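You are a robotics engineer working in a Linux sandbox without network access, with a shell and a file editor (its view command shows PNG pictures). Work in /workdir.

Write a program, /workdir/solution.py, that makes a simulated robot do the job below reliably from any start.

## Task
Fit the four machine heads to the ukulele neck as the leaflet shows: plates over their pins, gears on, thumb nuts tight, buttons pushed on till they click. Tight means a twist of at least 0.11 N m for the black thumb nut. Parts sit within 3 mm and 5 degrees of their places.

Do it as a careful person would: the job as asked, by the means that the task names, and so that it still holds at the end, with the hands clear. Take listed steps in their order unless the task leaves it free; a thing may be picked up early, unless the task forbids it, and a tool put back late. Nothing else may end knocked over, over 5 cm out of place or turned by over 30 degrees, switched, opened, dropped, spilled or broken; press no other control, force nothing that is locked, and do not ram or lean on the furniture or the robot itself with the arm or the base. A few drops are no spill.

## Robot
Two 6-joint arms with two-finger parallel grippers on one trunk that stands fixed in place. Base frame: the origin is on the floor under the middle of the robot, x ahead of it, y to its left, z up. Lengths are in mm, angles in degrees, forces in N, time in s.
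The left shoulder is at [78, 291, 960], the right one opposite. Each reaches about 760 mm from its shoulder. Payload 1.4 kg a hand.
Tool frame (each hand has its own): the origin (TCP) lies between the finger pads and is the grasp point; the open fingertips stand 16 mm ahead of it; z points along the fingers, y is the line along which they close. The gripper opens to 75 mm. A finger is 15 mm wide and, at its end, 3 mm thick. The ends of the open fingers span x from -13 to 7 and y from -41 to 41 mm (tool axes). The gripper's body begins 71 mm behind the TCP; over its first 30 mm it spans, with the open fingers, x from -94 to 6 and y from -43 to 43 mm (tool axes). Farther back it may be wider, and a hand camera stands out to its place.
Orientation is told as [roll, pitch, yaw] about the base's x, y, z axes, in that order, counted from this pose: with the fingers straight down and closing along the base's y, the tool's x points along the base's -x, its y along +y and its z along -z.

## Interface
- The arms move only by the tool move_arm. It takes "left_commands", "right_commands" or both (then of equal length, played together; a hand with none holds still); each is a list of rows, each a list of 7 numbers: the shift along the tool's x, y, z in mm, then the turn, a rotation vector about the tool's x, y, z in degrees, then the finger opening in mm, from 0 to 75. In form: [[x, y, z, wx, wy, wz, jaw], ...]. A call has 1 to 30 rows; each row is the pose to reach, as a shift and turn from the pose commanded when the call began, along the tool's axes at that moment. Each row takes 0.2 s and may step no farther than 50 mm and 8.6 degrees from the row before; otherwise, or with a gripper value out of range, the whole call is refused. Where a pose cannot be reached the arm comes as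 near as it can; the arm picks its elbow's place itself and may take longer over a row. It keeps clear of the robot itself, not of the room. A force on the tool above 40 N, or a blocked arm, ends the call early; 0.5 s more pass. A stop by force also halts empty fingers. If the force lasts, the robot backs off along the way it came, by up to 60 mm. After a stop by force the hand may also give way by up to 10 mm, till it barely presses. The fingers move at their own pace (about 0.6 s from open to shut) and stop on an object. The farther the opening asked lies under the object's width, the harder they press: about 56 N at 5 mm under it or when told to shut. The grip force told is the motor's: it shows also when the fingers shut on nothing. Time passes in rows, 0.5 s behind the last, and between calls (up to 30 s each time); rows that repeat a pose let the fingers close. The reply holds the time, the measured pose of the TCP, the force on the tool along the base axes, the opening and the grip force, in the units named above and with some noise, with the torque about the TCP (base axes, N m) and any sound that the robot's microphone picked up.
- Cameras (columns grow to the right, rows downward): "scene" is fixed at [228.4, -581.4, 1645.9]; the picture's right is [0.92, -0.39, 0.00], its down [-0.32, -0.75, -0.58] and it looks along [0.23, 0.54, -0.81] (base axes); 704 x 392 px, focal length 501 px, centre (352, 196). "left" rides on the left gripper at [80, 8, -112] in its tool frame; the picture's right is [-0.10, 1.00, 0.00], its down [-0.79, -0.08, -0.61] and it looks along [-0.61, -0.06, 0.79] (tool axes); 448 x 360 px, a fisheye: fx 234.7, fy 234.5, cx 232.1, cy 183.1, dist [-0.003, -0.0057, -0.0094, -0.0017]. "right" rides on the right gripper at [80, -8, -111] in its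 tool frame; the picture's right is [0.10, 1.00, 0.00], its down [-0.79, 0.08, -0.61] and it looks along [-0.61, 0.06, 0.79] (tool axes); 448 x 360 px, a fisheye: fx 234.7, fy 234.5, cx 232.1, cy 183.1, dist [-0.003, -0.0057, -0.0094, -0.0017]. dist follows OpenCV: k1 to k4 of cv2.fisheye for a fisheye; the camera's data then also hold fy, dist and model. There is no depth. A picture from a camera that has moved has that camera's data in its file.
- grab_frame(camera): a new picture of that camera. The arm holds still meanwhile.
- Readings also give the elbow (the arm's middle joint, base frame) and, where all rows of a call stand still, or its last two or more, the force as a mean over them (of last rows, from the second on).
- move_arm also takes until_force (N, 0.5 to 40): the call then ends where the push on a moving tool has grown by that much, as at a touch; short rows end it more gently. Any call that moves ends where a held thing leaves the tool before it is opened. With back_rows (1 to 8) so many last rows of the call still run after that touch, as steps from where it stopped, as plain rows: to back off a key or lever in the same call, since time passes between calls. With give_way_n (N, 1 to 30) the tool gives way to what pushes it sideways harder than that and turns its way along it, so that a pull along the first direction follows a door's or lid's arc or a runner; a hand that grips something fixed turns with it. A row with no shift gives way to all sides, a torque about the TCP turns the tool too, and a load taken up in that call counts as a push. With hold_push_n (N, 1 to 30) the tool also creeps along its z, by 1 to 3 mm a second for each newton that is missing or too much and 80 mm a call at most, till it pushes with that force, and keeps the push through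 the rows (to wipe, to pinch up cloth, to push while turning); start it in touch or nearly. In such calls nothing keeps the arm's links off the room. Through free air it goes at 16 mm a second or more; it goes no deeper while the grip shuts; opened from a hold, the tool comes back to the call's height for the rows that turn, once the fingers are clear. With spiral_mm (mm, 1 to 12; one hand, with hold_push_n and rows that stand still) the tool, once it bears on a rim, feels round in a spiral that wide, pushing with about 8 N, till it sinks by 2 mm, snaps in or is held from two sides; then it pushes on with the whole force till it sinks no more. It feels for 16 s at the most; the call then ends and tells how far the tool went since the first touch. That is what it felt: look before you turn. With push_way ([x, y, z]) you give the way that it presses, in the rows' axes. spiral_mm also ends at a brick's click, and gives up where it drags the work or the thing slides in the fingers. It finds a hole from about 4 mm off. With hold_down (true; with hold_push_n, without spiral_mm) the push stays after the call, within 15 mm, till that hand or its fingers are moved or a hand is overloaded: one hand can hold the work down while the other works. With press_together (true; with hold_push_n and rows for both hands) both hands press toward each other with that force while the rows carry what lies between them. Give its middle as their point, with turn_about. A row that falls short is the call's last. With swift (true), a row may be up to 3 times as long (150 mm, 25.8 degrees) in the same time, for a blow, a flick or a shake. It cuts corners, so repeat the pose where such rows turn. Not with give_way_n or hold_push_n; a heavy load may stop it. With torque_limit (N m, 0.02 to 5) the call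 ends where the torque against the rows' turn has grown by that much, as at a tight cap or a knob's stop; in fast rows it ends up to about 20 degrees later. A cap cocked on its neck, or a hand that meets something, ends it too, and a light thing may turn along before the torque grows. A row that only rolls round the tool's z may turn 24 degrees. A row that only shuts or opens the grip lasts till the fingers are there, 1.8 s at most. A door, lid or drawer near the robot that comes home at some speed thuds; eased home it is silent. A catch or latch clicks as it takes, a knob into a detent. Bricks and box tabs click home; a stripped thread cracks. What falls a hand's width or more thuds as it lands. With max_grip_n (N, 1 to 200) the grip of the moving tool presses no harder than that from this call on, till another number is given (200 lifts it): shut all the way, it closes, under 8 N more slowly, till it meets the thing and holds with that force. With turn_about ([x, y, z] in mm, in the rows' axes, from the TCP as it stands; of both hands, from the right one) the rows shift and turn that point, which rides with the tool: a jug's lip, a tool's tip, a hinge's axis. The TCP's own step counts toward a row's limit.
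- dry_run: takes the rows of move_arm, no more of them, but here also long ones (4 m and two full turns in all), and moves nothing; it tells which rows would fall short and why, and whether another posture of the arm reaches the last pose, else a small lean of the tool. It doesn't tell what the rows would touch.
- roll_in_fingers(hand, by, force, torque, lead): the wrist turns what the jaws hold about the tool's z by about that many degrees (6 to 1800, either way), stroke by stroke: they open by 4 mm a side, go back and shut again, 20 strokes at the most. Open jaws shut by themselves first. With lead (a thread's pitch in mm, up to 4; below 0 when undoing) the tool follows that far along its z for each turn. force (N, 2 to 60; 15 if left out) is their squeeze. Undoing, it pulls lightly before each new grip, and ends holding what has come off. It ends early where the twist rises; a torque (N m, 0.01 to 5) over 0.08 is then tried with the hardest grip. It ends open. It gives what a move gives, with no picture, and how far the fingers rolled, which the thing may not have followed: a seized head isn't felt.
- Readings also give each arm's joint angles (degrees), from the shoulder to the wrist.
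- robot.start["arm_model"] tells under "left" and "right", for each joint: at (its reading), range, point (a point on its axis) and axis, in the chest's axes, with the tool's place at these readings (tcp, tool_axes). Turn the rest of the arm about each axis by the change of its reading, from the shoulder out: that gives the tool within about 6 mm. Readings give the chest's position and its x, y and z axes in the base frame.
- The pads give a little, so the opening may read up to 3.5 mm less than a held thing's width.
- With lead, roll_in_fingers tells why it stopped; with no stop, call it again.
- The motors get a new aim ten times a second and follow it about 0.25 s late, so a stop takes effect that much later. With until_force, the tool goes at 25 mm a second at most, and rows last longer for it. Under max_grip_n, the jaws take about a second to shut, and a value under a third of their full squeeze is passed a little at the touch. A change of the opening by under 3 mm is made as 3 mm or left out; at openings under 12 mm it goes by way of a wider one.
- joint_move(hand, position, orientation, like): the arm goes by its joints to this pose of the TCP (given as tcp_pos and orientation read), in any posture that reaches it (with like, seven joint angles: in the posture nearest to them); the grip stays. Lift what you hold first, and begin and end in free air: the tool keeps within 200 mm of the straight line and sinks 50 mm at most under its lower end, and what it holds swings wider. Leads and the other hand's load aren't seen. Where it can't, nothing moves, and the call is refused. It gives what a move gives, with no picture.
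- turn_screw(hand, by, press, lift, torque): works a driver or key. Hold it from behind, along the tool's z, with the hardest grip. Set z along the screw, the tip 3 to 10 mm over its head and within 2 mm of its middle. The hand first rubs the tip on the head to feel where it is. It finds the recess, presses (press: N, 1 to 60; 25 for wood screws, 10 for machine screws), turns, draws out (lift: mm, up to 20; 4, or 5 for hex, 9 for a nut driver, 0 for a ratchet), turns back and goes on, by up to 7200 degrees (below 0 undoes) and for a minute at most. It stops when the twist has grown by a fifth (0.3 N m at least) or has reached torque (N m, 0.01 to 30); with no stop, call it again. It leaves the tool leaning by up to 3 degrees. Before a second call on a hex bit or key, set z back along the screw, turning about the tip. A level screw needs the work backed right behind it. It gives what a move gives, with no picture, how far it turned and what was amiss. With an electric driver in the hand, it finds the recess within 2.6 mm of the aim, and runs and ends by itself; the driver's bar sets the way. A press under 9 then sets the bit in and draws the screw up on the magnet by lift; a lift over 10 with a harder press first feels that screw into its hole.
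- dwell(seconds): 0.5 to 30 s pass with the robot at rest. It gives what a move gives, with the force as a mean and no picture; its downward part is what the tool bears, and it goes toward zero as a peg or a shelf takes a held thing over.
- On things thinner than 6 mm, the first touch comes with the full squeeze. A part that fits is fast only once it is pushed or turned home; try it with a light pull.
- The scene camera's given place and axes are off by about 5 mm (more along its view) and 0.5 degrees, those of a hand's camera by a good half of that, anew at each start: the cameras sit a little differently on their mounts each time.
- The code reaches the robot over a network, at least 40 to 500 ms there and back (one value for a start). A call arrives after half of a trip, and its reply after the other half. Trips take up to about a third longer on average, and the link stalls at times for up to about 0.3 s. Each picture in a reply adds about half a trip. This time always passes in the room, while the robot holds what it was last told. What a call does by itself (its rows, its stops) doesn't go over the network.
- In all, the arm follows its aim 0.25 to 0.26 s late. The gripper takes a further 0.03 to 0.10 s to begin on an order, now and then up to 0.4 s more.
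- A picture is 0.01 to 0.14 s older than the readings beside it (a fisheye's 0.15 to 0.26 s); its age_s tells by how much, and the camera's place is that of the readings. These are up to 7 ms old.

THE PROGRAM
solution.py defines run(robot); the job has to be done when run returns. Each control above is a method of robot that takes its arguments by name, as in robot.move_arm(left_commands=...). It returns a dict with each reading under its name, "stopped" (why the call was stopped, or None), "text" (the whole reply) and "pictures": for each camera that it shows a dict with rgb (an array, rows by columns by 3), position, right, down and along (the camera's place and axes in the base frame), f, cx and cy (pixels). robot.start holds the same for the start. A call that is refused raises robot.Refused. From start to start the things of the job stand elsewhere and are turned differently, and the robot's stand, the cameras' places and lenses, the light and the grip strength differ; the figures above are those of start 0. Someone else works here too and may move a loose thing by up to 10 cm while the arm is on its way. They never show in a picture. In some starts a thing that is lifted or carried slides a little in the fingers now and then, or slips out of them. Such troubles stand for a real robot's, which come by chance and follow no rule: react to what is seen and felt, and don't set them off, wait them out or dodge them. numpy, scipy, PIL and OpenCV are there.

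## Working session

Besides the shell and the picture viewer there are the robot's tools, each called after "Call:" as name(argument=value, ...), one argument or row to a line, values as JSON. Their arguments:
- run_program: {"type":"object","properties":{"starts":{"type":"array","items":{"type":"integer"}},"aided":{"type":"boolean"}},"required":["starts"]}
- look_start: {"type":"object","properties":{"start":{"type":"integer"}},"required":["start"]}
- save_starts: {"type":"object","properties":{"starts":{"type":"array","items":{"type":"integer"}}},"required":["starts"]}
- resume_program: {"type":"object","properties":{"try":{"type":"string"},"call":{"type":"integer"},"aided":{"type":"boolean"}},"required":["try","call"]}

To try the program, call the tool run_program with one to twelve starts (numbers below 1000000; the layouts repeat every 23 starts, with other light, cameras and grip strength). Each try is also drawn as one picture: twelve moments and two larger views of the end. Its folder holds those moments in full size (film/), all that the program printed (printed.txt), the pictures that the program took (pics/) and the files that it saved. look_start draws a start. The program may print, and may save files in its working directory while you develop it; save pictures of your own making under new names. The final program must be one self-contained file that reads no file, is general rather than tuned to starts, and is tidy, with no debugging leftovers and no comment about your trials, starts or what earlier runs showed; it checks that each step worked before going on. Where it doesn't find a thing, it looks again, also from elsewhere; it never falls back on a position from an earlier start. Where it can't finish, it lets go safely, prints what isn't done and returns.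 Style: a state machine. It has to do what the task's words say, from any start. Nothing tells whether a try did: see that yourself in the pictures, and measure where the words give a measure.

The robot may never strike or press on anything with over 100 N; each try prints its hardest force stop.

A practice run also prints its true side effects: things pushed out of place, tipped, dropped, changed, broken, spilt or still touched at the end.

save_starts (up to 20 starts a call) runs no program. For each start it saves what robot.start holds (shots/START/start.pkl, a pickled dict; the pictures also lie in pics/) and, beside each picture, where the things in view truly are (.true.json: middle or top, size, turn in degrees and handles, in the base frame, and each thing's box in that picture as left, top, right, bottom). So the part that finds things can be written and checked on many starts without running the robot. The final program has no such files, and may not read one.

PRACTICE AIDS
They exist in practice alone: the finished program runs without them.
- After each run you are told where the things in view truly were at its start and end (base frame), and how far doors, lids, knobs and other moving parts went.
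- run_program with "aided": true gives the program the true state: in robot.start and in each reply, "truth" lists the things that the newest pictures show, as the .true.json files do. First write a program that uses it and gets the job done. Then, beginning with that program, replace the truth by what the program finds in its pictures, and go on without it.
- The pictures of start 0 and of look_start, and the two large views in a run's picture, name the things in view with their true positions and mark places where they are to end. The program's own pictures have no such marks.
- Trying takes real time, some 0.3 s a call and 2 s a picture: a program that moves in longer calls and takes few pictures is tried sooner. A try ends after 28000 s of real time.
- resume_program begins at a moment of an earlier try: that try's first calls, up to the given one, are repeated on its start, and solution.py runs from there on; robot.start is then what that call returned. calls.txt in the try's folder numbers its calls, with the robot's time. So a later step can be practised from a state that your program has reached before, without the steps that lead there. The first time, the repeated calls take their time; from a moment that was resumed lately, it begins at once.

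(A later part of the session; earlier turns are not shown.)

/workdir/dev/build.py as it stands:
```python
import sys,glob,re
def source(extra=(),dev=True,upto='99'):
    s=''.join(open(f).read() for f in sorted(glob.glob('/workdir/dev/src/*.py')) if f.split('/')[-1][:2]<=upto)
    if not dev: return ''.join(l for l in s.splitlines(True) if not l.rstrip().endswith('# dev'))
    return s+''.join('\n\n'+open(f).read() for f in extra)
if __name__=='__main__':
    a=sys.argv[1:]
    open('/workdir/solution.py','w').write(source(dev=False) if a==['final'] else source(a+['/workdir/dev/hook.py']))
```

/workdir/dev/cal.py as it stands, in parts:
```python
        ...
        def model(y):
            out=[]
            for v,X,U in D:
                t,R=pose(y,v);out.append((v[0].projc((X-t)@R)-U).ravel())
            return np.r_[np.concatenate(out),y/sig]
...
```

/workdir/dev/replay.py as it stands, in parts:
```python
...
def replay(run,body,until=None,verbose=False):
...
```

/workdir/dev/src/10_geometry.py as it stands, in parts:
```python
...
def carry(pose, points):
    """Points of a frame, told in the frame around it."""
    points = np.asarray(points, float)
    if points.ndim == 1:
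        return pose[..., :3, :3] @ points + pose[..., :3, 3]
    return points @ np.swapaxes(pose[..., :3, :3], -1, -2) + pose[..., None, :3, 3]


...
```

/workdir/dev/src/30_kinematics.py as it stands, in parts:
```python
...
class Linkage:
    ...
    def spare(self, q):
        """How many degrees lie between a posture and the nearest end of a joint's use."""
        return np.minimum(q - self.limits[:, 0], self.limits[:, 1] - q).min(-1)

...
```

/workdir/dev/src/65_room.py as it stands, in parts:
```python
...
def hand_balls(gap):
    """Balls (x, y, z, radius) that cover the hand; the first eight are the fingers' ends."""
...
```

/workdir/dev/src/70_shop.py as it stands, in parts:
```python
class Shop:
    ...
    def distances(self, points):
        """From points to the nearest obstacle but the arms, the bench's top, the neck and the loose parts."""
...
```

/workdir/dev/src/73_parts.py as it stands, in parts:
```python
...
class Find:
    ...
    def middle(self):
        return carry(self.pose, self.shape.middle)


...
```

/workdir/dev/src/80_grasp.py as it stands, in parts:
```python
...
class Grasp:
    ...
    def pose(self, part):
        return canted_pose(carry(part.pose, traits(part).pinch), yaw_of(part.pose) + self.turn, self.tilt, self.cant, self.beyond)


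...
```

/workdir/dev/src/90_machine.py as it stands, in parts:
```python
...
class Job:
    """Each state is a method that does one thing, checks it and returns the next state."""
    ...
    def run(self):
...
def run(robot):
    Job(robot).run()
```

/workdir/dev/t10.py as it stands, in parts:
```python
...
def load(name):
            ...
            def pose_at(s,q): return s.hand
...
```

```bash
cd /workdir && grep -n -E "PLAN gear|SLIDE|poke|slid|confirm gear|TROUBLE|touch|FOUND" runs/034_start32/notes.txt | cut -c1-200 | sed -n 1,140p
```

```text
43:[77 t=282] FOUND ('nut', 1.0, 602.0, -153.0) ('nut', 0.85, 559.0, -216.0)
50:[82 t=305] touch -2.5
62:[91 t=332] SLIDE inf None None
63:[91 t=332] TROUBLE no hand can take the thumb nut
72:[104 t=385] FOUND
78:[116 t=427] FOUND
82:[116 t=427] SLIDE 21.52 [-50.   0.   0.] [-6.3  0.   0. ]
83:[116 t=427] STATE slide_out
87:[121 t=476] poke [-4.94  3.07  4.08] [-6.3  0.   0. ] [ 0.1 -0.3  4.1]
88:[122 t=480] slid [-47.49  -2.41   0.  ] [-50.   0.   0.] [ 1.7 -1.7  3.8]
101:[131 t=509] touch -0.17
138:[155 t=574] touch -0.35
175:[179 t=643] touch 0.52
192:[196 t=698] touch 0.46
226:[219 t=768] touch 0.5
243:[234 t=819] touch -0.54
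267:[248 t=857] PLAN gear 0 [321.96 181.13 742.52] right 60.0 20.0 True 7.82 3.14 [514.82 -18.42 790.32] 0 0
269:[251 t=869] confirm gear 0.8 0.56 [-0.43 -0.21  0.    0.    0.    0.  ] True
272:[254 t=879] touch 0.12
298:[270 t=921] PLAN gear 1 [519.94  57.07 742.71] left 285.0 35.0 True 14.12 6.19 [512.85 -86.51 790.55] 0 0
302:[275 t=940] confirm gear 0.38 0.27 [-0.74  2.3   0.    0.    0.    0.  ] True
307:[281 t=957] FOUND ('gear', 0.77, 571.0, 55.0) ('gear', 0.59, 518.0, 57.0)
310:[281 t=957] PLAN gear 1 [570.8   54.67 742.7 ] left 285.0 40.0 True 18.86 9.76 [512.87 -86.53 790.53] 0 0
314:[283 t=968] confirm gear 0.75 0.53 [-0.18  0.56  0.    0.    0.   -0.  ] True
318:[286 t=979] touch -0.65
379:[315 t=1053] TROUBLE the brass gear misses its post
387:[322 t=1078] PLAN gear 1 [ 415.11 -141.    742.42] right 60.0 10.0 True 5.89 2.5 [512.8  -86.65 790.28] 0 0
390:[325 t=1090] confirm gear 0.96 0.72 [-0.04 -0.25  0.    0.    0.   90.02] True
395:[328 t=1100] touch -1.43
422:[343 t=1140] PLAN gear 2 [518.29  57.29 742.61] left 285.0 40.0 True 14.57 5.52 [560.73 -19.42 790.5 ] 0 0
426:[347 t=1156] confirm gear 0.45 0.36 [ 0.94  2.98  0.    0.    0.   -0.  ] True
431:[353 t=1175] FOUND ('gear', 0.6, 519.0, 58.0)
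434:[353 t=1175] PLAN gear 2 [519.    57.55 742.69] left 285.0 40.0 True 14.78 5.74 [560.73 -19.42 790.58] 0 0
438:[355 t=1185] confirm gear 0.3 0.24 [0.3  2.42 0.   0.   0.   0.  ] True
444:[358 t=1196] touch 0.26
447:[360 t=1202] TROUBLE the fingers did not close on the brass gear
453:[369 t=1228] FOUND ('gear', 0.64, 523.0, 55.0)
456:[369 t=1228] PLAN gear 2 [522.58  55.08 742.83] left 270.0 40.0 True 16.64 7.6 [560.79 -20.6  790.79] 0 0
460:[371 t=1240] confirm gear 0.49 0.38 [ 0.92  0.85  0.    0.    0.   -0.  ] True
465:[378 t=1261] FOUND ('gear', 0.72, 523.0, 54.0)
468:[378 t=1261] PLAN gear 2 [523.39  54.42 742.73] left 285.0 40.0 True 16.63 7.58 [560.79 -20.58 790.69] 0 0
472:[380 t=1273] confirm gear 0.42 0.29 [  1.96 -10.06   0.     0.     0.    -0.  ] True
477:[383 t=1283] touch 0.23
480:[385 t=1290] TROUBLE the fingers did not close on the brass gear
486:[393 t=1314] FOUND ('gear', 0.84, 526.0, 54.0)
489:[393 t=1314] PLAN gear 2 [526.26  53.57 742.87] left 270.0 40.0 True 18.28 9.23 [560.87 -21.5  790.9 ] 0 0
493:[395 t=1327] confirm gear 0.34 0.22 [1.1  0.18 0.   0.   0.   0.  ] True
498:[401 t=1346] FOUND
516:[421 t=1422] FOUND ('gear', 0.64, 528.0, 54.0)
519:[421 t=1422] PLAN gear 2 [750.49 181.72 742.7 ] left 0.0 52.0 False 49.66 49.66 nip -5.0 -1.5
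520:[421 t=1422] SLIDE 25.74 [-60.62 -35.     0.  ] [0. 0. 0.]
521:[421 t=1422] STATE slide_out
523:[425 t=1458] confirm gear 0.22 0.15 [-1.07 -1.04  0.    0.    0.    0.  ] True
524:[428 t=1471] poke [ 3.22 -1.19 12.46] [0. 0. 0.] [ 0.2 -0.1  3.2]
525:[429 t=1475] slid [-62.5  -25.69  -0.  ] [-60.62 -35.     0.  ] [2.8 0.9 2. ]
527:[432 t=1480] confirm gear 0.2 0.11 [2.69 5.78 0.   0.   0.   0.  ] True
528:[435 t=1493] poke [-8.03  2.35 -2.7 ] [0. 0. 0.] [-1.7 -0.1  3.5]
529:[436 t=1498] TROUBLE the fingertip finds no brass gear
534:[445 t=1527] FOUND ('gear', 0.88, 750.0, 183.0)
537:[445 t=1527] PLAN gear 2 [528.25  53.81 742.63] left 270.0 40.0 True 15.29 6.24 [560.76 -20.92 790.68] 0 0
541:[448 t=1541] confirm gear 0.37 0.32 [-1.2   1.23  0.    0.    0.   -0.  ] True
547:[451 t=1552] touch -0.77
579:[465 t=1590] PLAN gear 3 [750.41 182.6  742.59] left 0.0 52.0 False 51.27 51.27 nip -5.0 -1.5
580:[465 t=1590] SLIDE 28.0 [-60.62 -35.     0.  ] [0. 0. 0.]
581:[465 t=1590] STATE slide_out
583:[469 t=1622] confirm gear 0.21 0.1 [-1.19 -0.96  0.    0.    0.    0.  ] True
584:[472 t=1635] poke [ 2.41  0.33 11.47] [0. 0. 0.] [ 0.1 -0.1  4.3]
585:[473 t=1639] slid [-61.35 -26.13  -0.  ] [-60.62 -35.     0.  ] [1.6 1.7 2.9]
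587:[476 t=1644] confirm gear 0.0 0.0 [-5.1 -5.1  0.   0.   0.   0. ] True
588:[476 t=1644] TROUBLE the brass gear has not come along
593:[486 t=1679] FOUND ('gear', 0.94, 751.0, 184.0)
596:[486 t=1679] PLAN gear 3 [751.5  184.42 742.52] left 0.0 -30.0 True inf inf [558.58 -88.65 790.64] 0 0
597:[486 t=1679] SLIDE 28.86 [-60.62 -35.     0.  ] [0. 0. 0.]
598:[486 t=1679] STATE slide_out
600:[488 t=1706] confirm gear 0.23 0.11 [-0.88 -0.35  0.    0.    0.   -0.  ] True
601:[491 t=1719] poke [ 1.68 -0.13 11.1 ] [0. 0. 0.] [0.  0.  2.8]
602:[492 t=1723] slid [-59.13 -24.78  -0.  ] [-60.62 -35.     0.  ] [2.9 0.7 3.4]
604:[495 t=1728] confirm gear 0.0 0.0 [-5.1 -5.1  0.   0.   0.  -0. ] True
605:[495 t=1728] TROUBLE the brass gear has not come along
610:[505 t=1760] FOUND ('gear', 0.88, 751.0, 184.0)
613:[505 t=1760] PLAN gear 3 [750.92 184.39 742.43] left 0.0 -30.0 True inf inf [558.72 -88.5  790.55] 0 0
614:[505 t=1760] SLIDE 29.05 [-60.62 -35.     0.  ] [0. 0. 0.]
615:[505 t=1760] STATE slide_out
617:[507 t=1788] confirm gear 0.21 0.16 [-3.12 -1.84  0.    0.    0.   -0.  ] True
618:[510 t=1800] poke [ 1.56  0.98 10.92] [0. 0. 0.] [-0.9 -0.7  3. ]
619:[511 t=1805] slid [-61.49 -26.51  -0.  ] [-60.62 -35.     0.  ] [4.6 1.1 2. ]
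621:[514 t=1810] confirm gear 0.0 0.0 [-5.1 -5.1  0.   0.   0.  -0. ] True
622:[514 t=1810] TROUBLE the brass gear has not come along
628:[524 t=1844] FOUND ('gear', 0.94, 756.0, 186.0) ('gear', 0.65, 511.0, -63.0)
631:[524 t=1844] PLAN gear 3 [756.36 185.56 742.47] left 0.0 -30.0 True inf inf [558.87 -88.31 790.6 ] 0 0
632:[524 t=1844] SLIDE 30.27 [-60.62 -35.     0.  ] [-4.45 -4.45  0.  ]
633:[524 t=1844] STATE slide_out
635:[526 t=1869] confirm gear 0.26 0.18 [ 3.82  0.57  0.    0.    0.   -0.  ] True
636:[529 t=1882] poke [-1.48 -4.47 12.8 ] [-4.45 -4.45  0.  ] [ 1.2 -0.2  3.6]
637:[530 t=1886] slid [-62.55 -26.59  -0.  ] [-60.62 -35.     0.  ] [2.9 0.7 3.6]
639:[533 t=1891] confirm gear 0.17 0.1 [ 4.91  1.59  0.    0.    0.   -0.  ] True
640:[536 t=1904] poke [-10.99  -2.99  -2.43] [-4.45 -4.45  0.  ] [-0.4  0.3  2. ]
641:[537 t=1909] TROUBLE the fingertip finds no brass gear
```

```bash
cd /workdir && cat dev/src/60_arm.py && sed -n 1,165p dev/src/20_shapes.py
```

```text
# -------------------------------------------------------------------------------------- motion

class Trouble(Exception):
    """A step did not go as meant."""


class Arm:
    """Sends one arm along joint postures and keeps track of the pose it was last told."""

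    STEP_MM, STEP_DEGREES = 36, 6
    STIFFNESS = np.array([80, 80, 80, 10, 10, 10])  # N m per radian

    def __init__(self, robot, belief, side):
        self.robot, self.side = robot, side
        self.model = ArmModel(belief, robot.start, side)
        self.linkage = self.model.linkage
        self.reply = robot.start
        self.aim, self.settled = self.model.read, 0
        self.jaw = min(self.gap, 75)
        self.held = self.hold = None

    @property
    def gap(self):
        return self.reply[self.side + "_finger_gap"]

    @property
    def force(self):
        return np.array(self.reply.get(self.side + "_mean force", self.reply[self.side + "_force"]))

    @property
    def torque(self):
        return np.array(self.reply[self.side + "_wrist_torque"])

    @property
    def pose(self):
        return self.model.pose

    @property
    def aimed_joints(self):
        return self.linkage.joints(self.aim)

    def send(self, postures, jaws=None, **options):
        """Play one row per posture. Returns why the robot ended early, if it did."""
        poses = self.linkage.pose(np.clip(postures, self.linkage.limits[:, 0] + 1, self.linkage.limits[:, 1] - 1))
        jaws = np.broadcast_to(self.jaw if jaws is None else jaws, len(poses))
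        while len(poses):
            twists = twist_of(inverse(self.aim) @ poses[:30])
            steps = np.linalg.norm(np.diff(twists, axis=0, prepend=0).reshape(-1, 2, 3), axis=2)
            allowed = (steps < np.array([49, 8.5]) * (1 + 2 * options.get("swift", 0))).all(1)
            count = int(np.cumprod(allowed & (np.linalg.norm(twists[:, 3:], axis=1) < 175)).sum())
            if count == 0:
                poses, jaws = np.r_[[self.aim @ twisted(twists[0] / 2)], poses], np.r_[jaws[0], jaws]
                continue
            rows = np.c_[twists[:count], np.clip(jaws[:count], 0, 75)].tolist()
            try:
                self.reply = self.robot.move_arm(**{self.side + "_commands": rows}, **options)
            except self.robot.Refused as refusal:
                return str(refusal)
            ended = self.reply["stopped"] or next((key for key in self.reply if "out of reach" in key), None)
            self.aim, self.jaw = read_pose(self.reply, self.side) if ended else poses[count - 1], jaws[count - 1]
            self.model.note(self.reply, self.aim)
            if ended:
                self.settled = 0
                return ended
            poses, jaws = poses[count:], jaws[count:]
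        return None

    def between(self, postures, step=STEP_MM):
        """Rows from the present aim through these postures."""
        rows = [self.aimed_joints]
        for goal in postures:
            if self.linkage.spare(goal) < -1:
                raise Trouble(f"the {self.side} arm does not reach there")
            poses = self.linkage.pose(np.linspace(rows[-1], goal, 13))
            twists = twist_of(inverse(poses[:-1]) @ poses[1:]) * 12
            need = max(np.linalg.norm(twists[:, :3], axis=1).max() / step,
                       np.linalg.norm(twists[:, 3:], axis=1).max() / self.STEP_DEGREES)
            rows += list(np.linspace(rows[-1], goal, int(need) + 2)[1:])
        return rows[1:]

    def strain(self, q, point, force, torque=(0, 0, 0)):
        """How far beyond a posture to aim for a point of the tool to exert a force and a torque (N m)."""
        load = np.r_[np.degrees(force) / 1000, torque] @ self.linkage.jacobian(q, point)
        return np.degrees(load / self.STIFFNESS) * (1 + self.model.BENDING)

    def rocked(self, rows, point=TIP, count=9):
        """The rows with a rocking about a point of the tool that dies away at the last of them.

        It moves every joint beyond its friction, which so leaves the joints where they are aimed."""
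        slope = self.linkage.jacobian(rows[0], point)
        turn = np.r_[0, 0, 0, carry(spin(2, rows[-1][0]), (0.95, 0.85, 0.5))]
        swing = np.linalg.solve(slope.T @ slope + 0.01 * np.eye(6), slope.T @ turn)
        rows = list(rows) + [rows[-1]] * count
        return [row + swing * min(left / count, 1) * (-1) ** left for left, row in zip(range(len(rows))[::-1], rows)]

    def play(self, rows, jaws=None, **options):
        ended = self.send(rows, jaws, **options)
        if ended:
            raise Trouble(f"the {self.side} arm ended early: {ended}")

    def move(self, postures, jaw=None, settle=False, step=STEP_MM):
        """Go through free air."""
        rows = self.between(postures, step)
        self.play(rows + (self.rocked(rows[-1:]) if settle else []), jaw)
        if settle:
            self.settled += 1
            self.aim = self.aim @ twisted(twist_of(inverse(self.aim) @ self.model.read) / min(self.settled, 10))

    def glide(self, goal, point=TIP, force=(0, 0, 0), torque=(0, 0, 0), step=3):
        """Go a short way to a true pose and press there with a point of the tool."""
        q = self.model.joints_for(goal)
        rows = self.between([q], step)
        if np.any(force) or np.any(torque):
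            rows += list(q + np.outer((0, 0, 0.3, 0.6, 1), self.strain(q, point, force, torque)))
        self.play(self.rocked(rows, point))

    def within_reach(self, pose):
        """The pose, leaned toward or away from the shoulder as little as the joints need."""
        tip, leans = carry(pose, TIP), span(24, 2)
        pivot = flat(*tip, bearing(tip - self.linkage.foot))
        poses = pivot @ spin(1, leans) @ inverse(pivot) @ pose
        return poses[np.argmax(np.minimum(self.linkage.spare(self.model.joints_for(poses)), 2) - np.abs(leans) / 100)]

    def lift(self, height, step=6):
        self.glide(self.within_reach(raised(self.pose, height)), step=step)

    def coax(self, goal, point, press, drag, lean, captive):
        """Work a hole over the peg on whose end its rim has caught.

        One side of the rim leans ahead, dips past the end and is drawn against the peg's flank. That
        centres the hole, which is then righted. A captive hole is first pushed to the other side."""
        marks = [(0, 0, 0, 0.5), (4, 1, -0.8, 1)] if captive else [(0, 1, 0, 0), (3, 1, 0, 1)]
        marks = np.array(marks + [(10, 1, 1, 1), (12, 1, 1, 1), (17, 0, 0.5, 1), (19, 0, 0, 1)])
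        leans, drags, presses = (np.interp(np.arange(20), marks[:, 0], column) for column in marks.T[1:])
        q = self.model.joints_for(leaned(goal, point, press, drag, lean * leans))
        q += [self.strain(row, point, a * drag + b * press) for row, a, b in zip(q, drags, presses)]
        self.play(self.rocked(self.between(q[:1], 6) + list(q[1:]), point))

    def set_jaw(self, *openings):
        self.play([self.aimed_joints] * len(openings), openings)


# -------------------------------------------------------------------------------------- shapes

class Solid:
    """A convex lump. Its material says what its outline looks like; None only hides things."""

    def __init__(self, corners, material):
        hull = ConvexHull(corners)
        self.corners, self.material, self.planes = corners, material, hull.equations
        self.middle = corners.mean(0)
        face, k = np.nonzero(hull.neighbors > np.arange(len(hull.simplices))[:, None])
        self.faces = face, hull.neighbors[face, k]
        self.starts = corners[hull.simplices[face, (k + 1) % 3]]
        self.runs = corners[hull.simplices[face, (k + 2) % 3]] - self.starts

    def outline(self, eye, step):
        """Points on the outline as the eye sees it, and their outward normals."""
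        facing = self.planes @ np.append(eye, 1) > 0
        rim = facing[self.faces[0]] != facing[self.faces[1]]
        starts, runs = self.starts[rim], self.runs[rim]
        lengths = np.linalg.norm(runs, axis=1)
        ends = np.cumsum(lengths)
        along = np.arange(step / 2, lengths.sum(), step)
        edge = np.searchsorted(ends, along)
        points = starts[edge] + runs[edge] * (1 - (ends[edge] - along) / lengths[edge])[:, None]
        normals = unit(np.cross(runs[edge], points - eye))
        return points, normals * np.sign(((points - self.middle) * normals).sum(1))[:, None]

    def depth(self, points):
        """How deep points lie inside; below zero outside."""
        return -(points @ self.planes[:, :3].T + self.planes[:, 3]).max(-1)

    def entry(self, eye, points, margin=0.0):
        """Where the rays to the points enter, as a share of the way; infinite if they miss."""
        rates = (points - eye) @ self.planes[:, :3].T
        shares = (margin - self.planes @ np.append(eye, 1)) / np.where(rates == 0, 1e-9, rates)
        first = np.where(rates < 0, shares, -9).max(1)
        last = np.where(rates >= 0, shares, 9).min(1)
        return np.where((first < last) & (last > 0), first, np.inf)


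class Shape:
    """Solids, with round holes (x, y, radius) through the first, and bulk that has no clear edges."""

    def __init__(self, solids, holes=(), bulk=()):
        self.solids, self.holes, self.body = solids, holes, [*solids, *bulk]
        self.corners = np.vstack([solid.corners for solid in self.body])
        self.middle = (self.corners.min(0) + self.corners.max(0)) / 2
        self.radius = np.linalg.norm(self.corners - self.middle, axis=1).max()

    def dots(self):
        """Points all over the shape, a few millimetres apart."""
        points = np.vstack([solid.starts + share * solid.runs for solid in self.body for share in np.linspace(0, 1, 7)])
        points = points[np.argsort(-np.linalg.norm(points - self.middle, axis=1))]
        return points[np.unique(np.round(points / 8), axis=0, return_index=True)[1]]

    def outline(self, eye, step):
        pieces = [(solid, *solid.outline(eye, step)) for solid in self.solids if solid.material]
        for x, y, radius in self.holes:
            ring, levels = circle(1, int(7 * radius / step) + 4), self.solids[0].corners[:, 2]
            rim = np.where(ring @ (eye[:2] - (x, y)) < 0, levels.min(), levels.max())
            pieces.append((self.solids[0], np.c_[(x, y) + radius * ring, rim], np.c_[-ring, np.zeros(len(ring))]))
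        kept = []
        for solid, points, normals in pieces:
            clear = np.ones(len(points), bool)
            for other in self.solids:
                if other is not solid:
                    limit = np.inf if other.material in (solid.material, None) else 1
                    clear &= other.entry(eye, points + 0.6 * normals, 0.45) >= limit
            kept.append((points[clear], normals[clear], np.full(clear.sum(), solid.material, "U8")))
        return [np.concatenate(column) for column in zip(*kept)]

    def hides(self, eye, points, margin):
        rays = unit(points - eye)
        near = np.linalg.norm(np.cross(rays, self.middle - eye), axis=1) < self.radius + margin
        hidden = np.zeros(len(points), bool)
        if near.any():
            for solid in self.body:
                hidden[near] |= solid.entry(eye, points[near], margin) < 1
        return hidden


def circle(radius, count=24):
    angles = np.arange(count) * 2 * np.pi / count
    return radius * np.c_[np.cos(angles), np.sin(angles)]


def prism(outline, low, high):
    return np.vstack([np.c_[outline, np.full(len(outline), z)] for z in (low, high)])


def box(xs, ys, zs):
    return grid(xs, ys, zs)


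def lathe(profile, x=0.0, y=0.0):
    return np.vstack([np.c_[circle(radius) + (x, y), np.full(24, z)] for radius, z in profile])


def rod(radius, x0, x1, y, z):
    return lathe([(radius, x0), (radius, x1)], y, z)[:, [2, 0, 1]]


def mirrored(half):
    return np.array(half + [(x, -y) for x, y in half], float)


# The neck's frame lies on the headstock between the posts, with y toward the head's end. A part's
# frame lies on its underside. The seats are the plates' frames on the neck, in the leaflet's order.
NECK_HEIGHT = 49.8
SEATS = [flat(-23, 34), flat(-23, -34), flat(23, 34, 0, 180), flat(23, -34, 0, 180)]
DOWN = np.array([0.0, 0.0, -1.0])
TIP = np.array([1.2, 0, 16.3])
TOES = np.array([[6.7, 0, 17.6], [-4, 0, 17.6]])
SHUT_TOES = np.array([(x, y, 17.6) for x in (6.7, -4) for y in (-2.5, 2.5)])
POST_HEIGHT = 17.8
SHOULDER = 10.1
PIN_Y = 15.7
PLATE_THICKNESS = 2.0
SHAFT_END, SHAFT_Y, SHAFT_Z = SHAFT_TIP = np.array([-39.5, -16.8, 6.4])
HEADSTOCK = mirrored([(90, 0), (80.5, 42.5), (76, 46.5), (-61.5, 43.6), (-93.5, 22.6), (-110, 21)])[:, ::-1]
HEADSTOCK_SIDES = ConvexHull(HEADSTOCK[HEADSTOCK[:, 1] > -100]).equations
BUTTON = mirrored([(13.5, 6.1), (1.8, 13.4), (-1, 13.5), (-8, 12.4), (-11.2, 10.3), (-13, 7), (-13.5, 3)])

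NECK = Shape(
    [Solid(prism(HEADSTOCK[HEADSTOCK[:, 1] > -100], -15.7, -1.2), "wood"),
     Solid(box((-23, 23), (-380, -92), (-23, 1)), None)]
    + [Solid(lathe([(3, 10.1), (3, 16.3), (2.2, POST_HEIGHT)], *seat[:2, 3]), "post") for seat in SEATS])
SHEET = carry(spin(1, 30), box((0, 3), (-210, 210), (0, 297)))
LEAFLET = Shape([Solid(SHEET, "paper")], bulk=[Solid(np.vstack([SHEET, box([190], (-210, 210), (0, 3))]), None)])
PLATFORM = Shape([Solid(box((-65, 165), (-412, 412), (850, 897)), None)])
SHAPES = {
    "plate": Shape(
        [Solid(box((-15.7, 15.7), (-22.7, 20.8), (0, PLATE_THICKNESS)), "steel"),
         Solid(box((-15.7, -12.7), (-21.6, -12), (0, 12.3)), "steel"),
         Solid(box((12.7, 15.7), (-21.6, -12), (0, 12.3)), "steel"),
         Solid(rod(4, -12.7, 12.7, SHAFT_Y, SHAFT_Z), "steel"),
         Solid(rod(2.3, SHAFT_END, -15.7, SHAFT_Y, SHAFT_Z), "steel")],
        [(0, 0, 4.8), (0, PIN_Y, 2)]),
    "gear": Shape([Solid(lathe([(12.2, 0), (12.2, 8)]), "brass")]),
    "nut": Shape([Solid(lathe([(9.1, 0), (9.1, 10)]), "black")]),
    "button": Shape([Solid(prism(BUTTON, 8.7, 8.9), "ivory")], bulk=[Solid(prism(BUTTON, 0, 8.9), None)]),
}
# Flanks mirror what is round them. Close up, a gear is told by its top, a lifted button by its
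# silhouette, and a nut on its post by its upper half.
LYING_SHAPES = {"gear": Shape([Solid(lathe([(12, 7.9), (12, 8)]), "face")], [(0, 0, 4.2)])}
LIFTED_SHAPES = {**LYING_SHAPES, "button": Shape([Solid(prism(BUTTON, 0, 8.9), "gloss")])}
SEATED_SHAPES = {**LIFTED_SHAPES, "nut": Shape([Solid(lathe([(9.1, 4), (9.1, 10)]), "black"), Solid(lathe([(9, 0), (9, 4)]), None)])}
TIPPED_SHAPES = {"gear": Shape([Solid(rod(12.2, -4, 4, 0, 12.2), "brass")]), "nut": Shape([Solid(rod(9.1, -5, 5, 0, 9.1), "black")])}
TALL_CAP = Shape([Solid(lathe([(9.1, 0), (9.1, 17)]), "black")])


@functools.cache
def finger_shape(gap):
    """Both fingers in the tool's frame, from sections of (z, back x, thickness)."""
    pieces = [([(16.3, -4, 3), (7, -13.5, 4.5), (-10, -25.4, 7.35)], "finger"),
              ([(-10, -25.4, 7.35), (-35, -62, 17)], None), ([(-35, -62, 17), (-55, -94, 24), (-75, -94, 30)], None)]
    solids = []
    for way, (sections, material) in itertools.product((-1, 1), pieces):
        corners = [(x, way * (gap / 2 + y), z) for z, back, thickness in sections
                   for x, y in ((6.7, 0), (6.7, thickness), (back, 0), (back, thickness / 2))]
        solids.append(Solid(np.array(corners), material))
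    return Shape(solids)
```

```bash
cd /workdir && cat dev/lib.py | head -80; cat dev/t17.py; cat dev/pics.py | head -40; python3 - <<'E'
import pickle
L=pickle.load(open('runs/034_start32/log.pkl','rb'))
print(type(L),len(L))
for c in (425,426,427,428,429,430,433,434,435,471,472,473):
    e=L[c]
    print(c, type(e), (e.keys() if isinstance(e,dict) else [type(x) for x in e])) if c==425 else None
E
```

```text
import os;os.environ.setdefault("OMP_NUM_THREADS","1");os.environ.setdefault("OPENBLAS_NUM_THREADS","1")
import sys,json,pickle,time,os,glob
sys.path.insert(0,'/workdir/dev')
from build import source
from mont import mont
_own=os.environ.get('SOL')
if _own: exec(compile(open(glob.glob(f'/workdir/runs/{_own}*')[0]+'/solution.py').read().split('import pickle as _pickle')[0],'own.py','exec'))
else: exec(compile(source(),'solution.py','exec'))
np.set_printoptions(suppress=True,precision=2,linewidth=190)
_LOG=[(0,0,{})]
def note(*a,**k): pass
def trace(*a,**k): pass
def overlay(rgb,uv,size=380,cols=None,half=None):
    m=(uv.min(0)+uv.max(0))/2;h=half or np.clip(np.ptp(uv,axis=0).max()/2+8,20,230);z=size/2/h
    M=np.array([[-z,0,size/2+z*m[0]],[0,-z,size/2+z*m[1]]]);im=cv2.warpAffine(np.ascontiguousarray(rgb[...,::-1]),M,(size,size),flags=cv2.INTER_CUBIC)
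    for i,p in enumerate(uv@M[:,:2].T+M[:,2]):
        if cols is not False: cv2.circle(im,tuple((p*16).astype(int)),18,(0,255,0) if cols is None else cols[i],-1,cv2.LINE_AA,4)
    return im
def show(tr,pose,size=380,half=None,dots=True):
    P,N,M=tr.outline(pose)
    rgb=(255*(tr.picture.light/255)**(1/2.2)).round().astype(np.uint8)
    if len(P)<2: return cv2.resize(rgb[::-1,::-1,::-1],(size,size))
    uv,n=tr.pixels(pose,P,N);d,w=tr.picture.edges(uv,n,M,1.5)
    return overlay(rgb,uv,size,dots and [(0,255,0) if a>.3 and abs(b)<1.2 else (255,0,255) for a,b in zip(w,d)],half)
def sheet(ims,cols=5,path='/workdir/out/m.png'):
    ims=list(ims)
    while len(ims)%cols and len(ims)>cols: ims.append(0*ims[0])
    cv2.imwrite(path,np.vstack([np.hstack(ims[i:i+cols]) for i in range(0,len(ims),cols)]))
def label(im,text):
    for k,t in enumerate(text.split('\n')): cv2.putText(im,t,(3,14+15*k),0,.45,(255,255,0),1,cv2.LINE_AA)
    return im
def cases(pattern='*',**want):
    return [c for f in sorted(glob.glob(f'/workdir/out/cases/{pattern}.pkl')) for c in pickle.load(open(f,'rb')) if all(c[k]==v for k,v in want.items())]
def case_tracker(c,shape):
    pic=Picture(dict(c['data'],rgb=cv2.imread(c['file'])[...,::-1].copy()),c['colour'],0)
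    table=dict(SHAPES,NECK=NECK,LEAFLET=LEAFLET,PLATFORM=PLATFORM,fingers=finger_shape(round(c['gap'],1)))
    return Tracker(pic,shape,[(table[n],p) for n,p in c['screens']])
def plot(series,size=(250,230),title='',lim=None):
    "series: list of (x,y) arrays"
    im=np.full((size[1],size[0],3),40,np.uint8);X=np.concatenate([np.ravel(s[0]) for s in series]);Y=np.concatenate([np.ravel(s[1]) for s in series])
    lo,hi=(np.array([X.min(),Y.min()]),np.array([X.max(),Y.max()])) if lim is None else map(np.array,lim)
    f=lambda x,y:np.c_[10+(x-lo[0])/(hi[0]-lo[0]+1e-9)*(size[0]-20),size[1]-10-(y-lo[1])/(hi[1]-lo[1]+1e-9)*(size[1]-45)].astype(np.int32)
    cv2.polylines(im,[f(np.array([lo[0],hi[0]]),np.zeros(2)),f(np.zeros(2),np.array([lo[1],hi[1]]))],False,(90,90,90))
    for (x,y),c in zip(series,itertools.cycle([(0,255,0),(0,160,255),(255,200,0),(255,0,255),(255,255,255),(0,0,255)])):
        p=f(np.asarray(x),np.asarray(y));cv2.polylines(im,[p],False,c,1,cv2.LINE_AA)
        for a in p: cv2.circle(im,tuple(map(int,a)),2,c,-1)
    cv2.rectangle(im,(0,0),size,(0,0,0),2)
    return label(im,f'{title}\nx {lo[0]:.1f}..{hi[0]:.1f} y {lo[1]:.2f}..{hi[1]:.2f}')
def load_shop(layout):
    "a shop as surveyed, without views"
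    s=pickle.load(open(f'/workdir/out/shops/{layout}.pkl','rb'))
    class R: start=s['start']
    shop=Shop(R())
    for k,v in s['arms'].items(): shop.belief.mean[shop.belief.blocks[k]]=v
    shop.bench=Thing(shop.belief,'bench',None,None,s['bench'],np.zeros(6))
    shop.neck=Thing(shop.belief,'neck',NECK,shop.bench,inverse(s['bench'])@s['neck'],np.zeros(6))
    shop.leaflet=Thing(shop.belief,'leaflet',LEAFLET,shop.bench,inverse(s['bench'])@s['leaflet'],np.zeros(6))
    for kind,pose,trust in s['parts']:
        p=Thing(shop.belief,kind,SHAPES[kind],shop.bench,inverse(s['bench'])@pose,np.zeros(6));p.trust=trust;shop.parts.append(p)
    shop.heights=Heights.__new__(Heights);shop.heights.__dict__.update(s['heights'])
    return shop
NAMES={'machine head':'plate','brass gear':'gear','black thumb nut':'nut','tuning button':'button'}
def truths(layout):
    out={}
    for f in glob.glob(f'/workdir/shots/{layout}/pics/*.true.json'):
        d=json.load(open(f));d=d if isinstance(d,list) else next(v for v in d.values() if isinstance(v,list))
        for t in d: out[t['name'],tuple(t['centre'])]=t
    return list(out.values())
def load_views(layout,when='late'):
    s=pickle.load(open(f'/workdir/out/shops/v{layout}.pkl','rb'));w=s[when]
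    class R: start=s['start']
    shop=Shop(R())
    for k,v in w['arms'].items(): shop.belief.mean[shop.belief.blocks[k]]=v
    shop.bench=Thing(shop.belief,'bench',None,None,w['bench'],np.zeros(6))
    shop.neck=Thing(shop.belief,'neck',NECK,shop.bench,inverse(w['bench'])@w['neck'],np.zeros(6))
    for c in s['views'][:w['count']]:
        arm=shop.arms[SIDES.index(c['side'])];v=View(Picture(dict(c['data'],rgb=cv2.imread(c['file'])[...,::-1].copy()),c['colour']),arm)
        v.q=c['q'];v.fingers=finger_shape(round(c['gap'],1));v.n=c['n'];v.anchored=True;shop.survey.append(v)
    return shop
"height map of a run at a call"
from replay import *
r,T=replay(sys.argv[1],lambda r:Job(r).run(),int(sys.argv[2]));shop=r.shop
def draw(shop,x,y,h,S=600):
    H=shop.heights;z=S/2/h
    px=grid(np.arange(S),np.arange(S));w=np.c_[x-(px[:,0]-S/2)/z,y-(px[:,1]-S/2)/z]
    im=np.zeros((S*S,3));im[:]=60;im[H.at(H.top,w)]=(70,100,120);im[H.at(H.bare,w)]=(110,150,170)
    hi=np.max([H.at(l,w)*(k+1) for k,l in enumerate(H.layers)],0);im[hi>0]=cv2.applyColorMap((hi*240//len(H.layers)).astype(np.uint8)[:,None],cv2.COLORMAP_JET)[hi>0,0]
    im=im.reshape(S,S,3).astype(np.uint8);f=lambda p:np.c_[S/2-(p[:,1]-y)*z,S/2-(p[:,0]-x)*z].astype(np.int32)
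    for sh,p,c in [(NECK,shop.neck.pose,(40,60,160)),(LEAFLET,shop.leaflet.pose,(255,255,255)),(PLATFORM,np.eye(4),(0,0,0))]+[(p.shape,p.pose,(0,255,0) if p.trust>.55 else (255,0,255)) for p in shop.parts]:
        for s in sh.body: cv2.polylines(im,[cv2.convexHull(f(carry(p,s.corners)))],True,c,1,cv2.LINE_AA)
    for a in shop.arms: cv2.circle(im,tuple(map(int,f(a.linkage.foot[None])[0])),8,(0,0,255),-1)
    return im
ims=[draw(shop,200,-450,350)]
vs=[v for v in shop.survey if v.colours(np.array([[40,-640,900.]]))[1][0]]
print(len(vs),len(shop.survey))
t=[cv2.resize((255*(v.picture.light/255)**(1/2.2)).astype(np.uint8)[::-1,::-1,::-1],(300,300)) for v in vs[:4]]
while len(t)<4: t.append(np.zeros((300,300,3),np.uint8))
ims.append(np.vstack([np.hstack(t[:2]),np.hstack(t[2:])]))
sheet(ims,2)
a=shop.arms[1]
for n in (87,97,185,189):
    q=np.array(r.log[n-1][2]['right_joint angles'])[JOINTS];e,w,t=a.linkage.links(q);print(n,'wrist',w[:3,3].round(),'elbow',e[:3,3].round())
"python3 dev/pics.py RUN half call ... -> crops round the fingertips"
from lib import *
d=glob.glob(f'/workdir/runs/{sys.argv[1]}*')[0];h=int(sys.argv[2]);start,log=pickle.load(open(d+'/log.pkl','rb'))
files=sorted((f for f in glob.glob(d+'/pics/*.png') if '/000_' not in f),key=lambda f:int(f.split('/')[-1].split('_')[0]))
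calls=[n for n,l in enumerate(log,1) if l[0]=='grab_frame'];ims=[]
for a in sys.argv[3:]:
    k=min(range(len(calls)),key=lambda i:abs(calls[i]-int(a)));im=cv2.imread(files[k])[...,::-1]
    ims.append(label(overlay(im,np.array([[232,168.]]),300 if h<150 else 375,False,h),str(calls[k])))
sheet(ims,5 if h<150 else 4)
<class 'tuple'> 2Traceback (most recent call last):
  File "<stdin>", line 5, in <module>
IndexError: tuple index out of range
```

```bash
cd /workdir && cat dev/replay.py && cat > dev/t20.py <<'E'
from replay import *
np.set_printoptions(suppress=True,precision=1,linewidth=190)
for n in map(int,sys.argv[2:]):
    r,T=replay(sys.argv[1],lambda r:Job(r).run(),n);shop=r.shop
    a=shop.arms[0]
    P=a.pose;b=hand_balls(0);pts=carry(P,b[:,:3]);low=pts[:,2]-b[:,3]-shop.bench.pose[2,3]
    print(n,'axes z',P[:3,2]*100,'x',P[:3,0]*100,'tcp',P[:3,3],'aim',a.model.pose_at(a.aimed_joints)[:3,3],'q',a.model.q,'spare',a.linkage.spare(a.model.q))
    for k in np.argsort(low)[:12]: print('   ',b[k],low[k].round(1),pts[k], shop.distances(pts[k]).round())
    print([ (p.kind,p.middle) for p in shop.parts if p.middle[0]>650])
    for t in r.log[n-1][2].get('truth',[]):
        print(t['name'],t['centre'],t.get('size'))
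    break
E
SOL=034_start32 timeout 560 python3 dev/t20.py 034_start32 428; python3 dev/pics.py 034_start32 120 425 432 469 476 488 ; python3 dev/map.py 9 650 150 200 2>&1 | tail -3; ls out/*.png | head
```

```text
from lib import *
import lib,glob
class End(BaseException): pass
class Replay:
    class Refused(Exception): pass
    def __init__(s,run,until=None):
        s.dir=glob.glob(f'/workdir/runs/{run}*')[0];s.start,s.log=pickle.load(open(s.dir+'/log.pkl','rb'));s.n=0;s.until=until or len(s.log)
        s.files=sorted((f for f in glob.glob(s.dir+'/pics/*.png') if '/000_' not in f),key=lambda f:int(f.split('/')[-1].split('_')[0]));s.k=0
        assert len(s.files)==sum(l[0]=='grab_frame' for l in s.log),len(s.files)
    def __getattr__(s,name):
        def call(**k):
            if s.n>=s.until: raise End('end')
            nm,kw,r=s.log[s.n];s.n+=1
            if nm!=name: raise End(f'call {s.n}: {name} but was {nm}')
            if 'refused' in r: raise s.Refused(r['refused'])
            r=dict(r)
            if r.get('pictures'): r['pictures']={c:dict(p,rgb=cv2.imread(s.files[s.k])[...,::-1].copy()) for c,p in r['pictures'].items()};s.k+=1
            return r
        return call
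def replay(run,body,until=None,verbose=False):
    "returns robot, traces; robot.shop is the Shop"
    r=Replay(run,until);T=[]
    def tr(tag,*a): T.append((r.n,tag,*a))
    lib.trace=tr
    lib.note=(lambda *a:print(r.n,*a)) if verbose else (lambda *a:None)
    init=Shop.__init__
    def keep(s,rob): r.shop=s;init(s,rob)
    Shop.__init__=keep
    try: body(r)
    except End as e: print('replay:',e,r.n)
    except Trouble as e: print('trouble',e,r.n)
    finally: Shop.__init__=init
    return r,T
def script(path):
    exec(open(path).read(),lib.__dict__);return lib.run
approach: no hand can take the thumb nut
put_on: the brass gear misses its post
pick: the fingers did not close on the brass gear
pick: the fingers did not close on the brass gear
replay: end 428
428 axes z [ 77.5  18.2 -60.5] x [-30.8 -72.7 -61.3] tcp [740.1 174.4 766.8] aim [717.1 179.6 729.1] q [-10.2  80.1  38.9  12.5  71.3 -55.6] spare 17.128705649865687
    [ 5.5  1.5 15.   1.5] 13.6 [749.2 174.1 753.6] 84.0
    [ 5.5 -1.5 15.   1.5] 15.1 [750.9 172.2 755.1] 82.0
    [-3.   1.5 15.   1.5] 18.8 [751.9 180.3 758.8] 84.0
    [-3.  -1.5 15.   1.5] 20.3 [753.5 178.3 760.3] 84.0
    [4. 3. 0. 3.] 21.3 [737.3 173.5 762.8] 83.0
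    [  86.    0. -119.   24.] 23.6 [621.4  90.3 786.1] 45.0
    [ 4. -3.  0.  3.] 24.4 [740.6 169.5 765.9] 79.0
    [  4.5   5.5 -10.    2. ] 26.8 [728.  173.  767.3] 82.0
    [  1.   6. -20.   6.] 30.7 [721.  174.  775.2] 83.0
    [  4.5   9.5 -21.    2. ] 31.4 [717.2 173.6 771.9] 82.0
    [  4.5  -5.5 -10.    2. ] 32.4 [734.  165.7 772.9] 75.0
    [-16.    2.5   0.    3. ] 33.8 [743.7 187.7 775.3] 84.0
[('gear', array([747.3, 175.4, 742.5])), ('button', array([ 825.8, -348.3,  742.9])), ('button', array([833.1, 117.5, 742.9]))]
machine head [580.0, -74.0, 797.0] [44.0, 13.0, 56.0]
brass gear [522.0, -74.0, 797.0] [24.0, 23.0, 8.0]
machine head [510.0, -76.0, 797.0] [44.0, 13.0, 56.0]
machine head [510.0, -7.0, 797.0] [44.0, 13.0, 56.0]
machine head [580.0, -5.0, 797.0] [44.0, 13.0, 56.0]
brass gear [751.0, 200.0, 744.0] [24.0, 23.0, 8.0]
tuning button [433.0, 146.0, 744.0] [27.0, 9.0, 27.0]
black thumb nut [600.0, 121.0, 745.0] [18.0, 18.0, 10.0]
tuning button [432.0, 77.0, 744.0] [27.0, 9.0, 27.0]
tuning button [397.0, 29.0, 744.0] [27.0, 9.0, 27.0]
tuning button [355.0, -111.0, 744.0] [27.0, 9.0, 27.0]
valve shield [610.0, 230.0, 773.0] [28.0, 28.0, 67.0]
valve shield [610.0, 288.0, 773.0] [28.0, 28.0, 67.0]
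valve shield [558.0, 288.0, 773.0] [28.0, 28.0, 67.0]
amplifier knob [506.0, 230.0, 748.0] [21.0, 21.0, 17.0]
amplifier knob [506.0, 288.0, 748.0] [21.0, 21.0, 17.0]
out/a.png
out/h0.png
out/h1.png
out/h10.png
out/h11.png
out/h12.png
out/h13.png
out/h14.png
out/h15.png
out/h16.png
```

View /workdir/out/m.png

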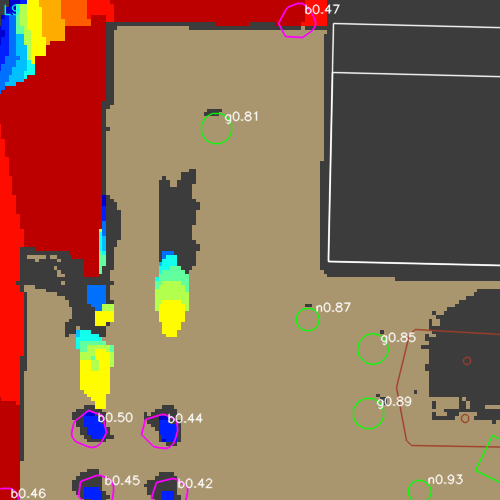

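```bash
cd /workdir && cat dev/map.py; python3 - <<'E'
import pickle,numpy as np
np.set_printoptions(suppress=True,precision=1,linewidth=200)
s,L=pickle.load(open('runs/034_start32/log.pkl','rb'))
for c in (425,426,427,428,429,430,431,433,434,435):
    n,k,r=L[c-1]
    print(c,n,r.get('left_tcp_pos'),r.get('left_orientation'),r.get('left_force'),r.get('left_wrist_torque'),r.get('left_joint angles'),r.get('left_elbow'),r['stopped'])
E
```

```text
"python3 dev/map.py L x y half ... top view of what the shop knows"
from lib import *
ims=[]
A=list(map(int,sys.argv[1:]))
for L,x,y,h in zip(*[iter(A)]*4):
    shop=load_shop(L);H=shop.heights;S=500;z=S/2/h
    px=grid(np.arange(S),np.arange(S));w=np.c_[x-(px[:,0]-S/2)/z,y-(px[:,1]-S/2)/z]
    top=sum(H.at(l,w)*1.0 for l in H.layers);im=np.zeros((S*S,3));im[:]=60;im[H.at(H.bare,w)]=(110,150,170)
    hi=np.max([H.at(l,w)*(k+1) for k,l in enumerate(H.layers)],0);im[hi>0]=cv2.applyColorMap((hi*20).astype(np.uint8)[:,None],cv2.COLORMAP_JET)[hi>0,0]
    im=im.reshape(S,S,3).astype(np.uint8);f=lambda p:np.c_[S/2-(p[:,1]-y)*z,S/2-(p[:,0]-x)*z].astype(np.int32)
    for sh,p,c in [(NECK,shop.neck.pose,(40,60,160)),(LEAFLET,shop.leaflet.pose,(255,255,255)),(PLATFORM,np.eye(4),(0,0,0))]+[(p.shape,p.pose,(0,255,0) if p.trust>.55 else (255,0,255)) for p in shop.parts]:
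        for s in sh.body: cv2.polylines(im,[cv2.convexHull(f(carry(p,s.corners)))],True,c,1,cv2.LINE_AA)
    for p in shop.parts: cv2.putText(im,f'{p.kind[0]}{p.trust:.2f}',tuple(map(int,f(p.middle[None])[0]+(8,-8))),0,.4,(255,255,255),1,cv2.LINE_AA)
    for a in shop.arms: cv2.circle(im,tuple(map(int,f(a.linkage.foot[None])[0])),8,(0,0,255),-1)
    ims.append(label(im,f'L{L}'))
sheet(ims,3)
425 grab_frame None None None None None None None
426 move_arm [739.0, 197.3, 764.1] [-37.9, -36.5, 66.5] [-0.8, 0.6, -0.2] [-0.01, 0.0, -0.04] [10.1, 78.7, 0.0, 40.4, 12.8, 108.4, 55.5] [335.0, 251.0, 1012.0] None
427 move_arm [740.1, 197.0, 759.9] [-38.3, -36.6, 66.9] [-1.7, 0.2, -0.1] [-0.04, 0.0, -0.02] [10.1, 79.4, 0.0, 40.2, 12.1, 108.5, 55.5] [335.0, 251.0, 1009.1] None
428 move_arm [740.5, 196.6, 757.4] [-38.1, -36.7, 66.9] [0.2, -0.1, 3.2] [-0.01, 0.01, 0.02] [10.2, 80.0, 0.0, 39.4, 12.3, 108.7, 55.6] [336.1, 250.0, 1005.8] None
429 move_arm [679.1, 168.5, 749.4] [-37.3, -37.3, 67.3] [2.8, 0.9, 2.0] [0.03, -0.09, 0.05] [14.7, 65.7, 0.0, 70.8, -3.0, 113.1, 59.0] [311.9, 233.9, 1069.0] None
430 move_arm [680.4, 170.5, 750.7] [-37.6, -37.4, 67.9] [0.0, 1.3, -0.1] [0.0, -0.02, 0.01] [14.6, 65.6, 0.0, 70.9, -3.3, 113.4, 59.1] [311.9, 233.9, 1069.0] None
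431 move_arm [679.5, 170.7, 768.7] [-37.0, -37.2, 67.4] [-0.2, -0.3, -0.9] [0.01, 0.01, 0.03] [14.6, 63.1, 0.0, 71.0, -0.3, 113.2, 59.1] [307.1, 236.0, 1079.9] None
433 move_arm [706.2, 177.5, 773.7] [-39.6, -36.9, 67.8] [0.0, -0.8, 0.1] [0.0, 0.05, -0.02] [12.8, 67.3, 0.0, 62.4, 1.5, 110.7, 57.5] [317.0, 240.9, 1062.1] None
434 move_arm [704.5, 178.3, 766.5] [-39.1, -36.8, 67.5] [-1.5, -0.3, 0.0] [0.03, 0.02, 0.01] [12.8, 67.9, 0.0, 62.8, 0.9, 110.6, 57.4] [317.9, 241.9, 1059.0] None
435 move_arm [695.6, 180.2, 750.0] [-35.8, -36.7, 65.4] [-1.7, -0.1, 3.5] [-0.01, 0.04, -0.02] [12.9, 68.9, 0.0, 63.0, 2.2, 110.9, 57.1] [319.8, 241.0, 1055.0] None
```

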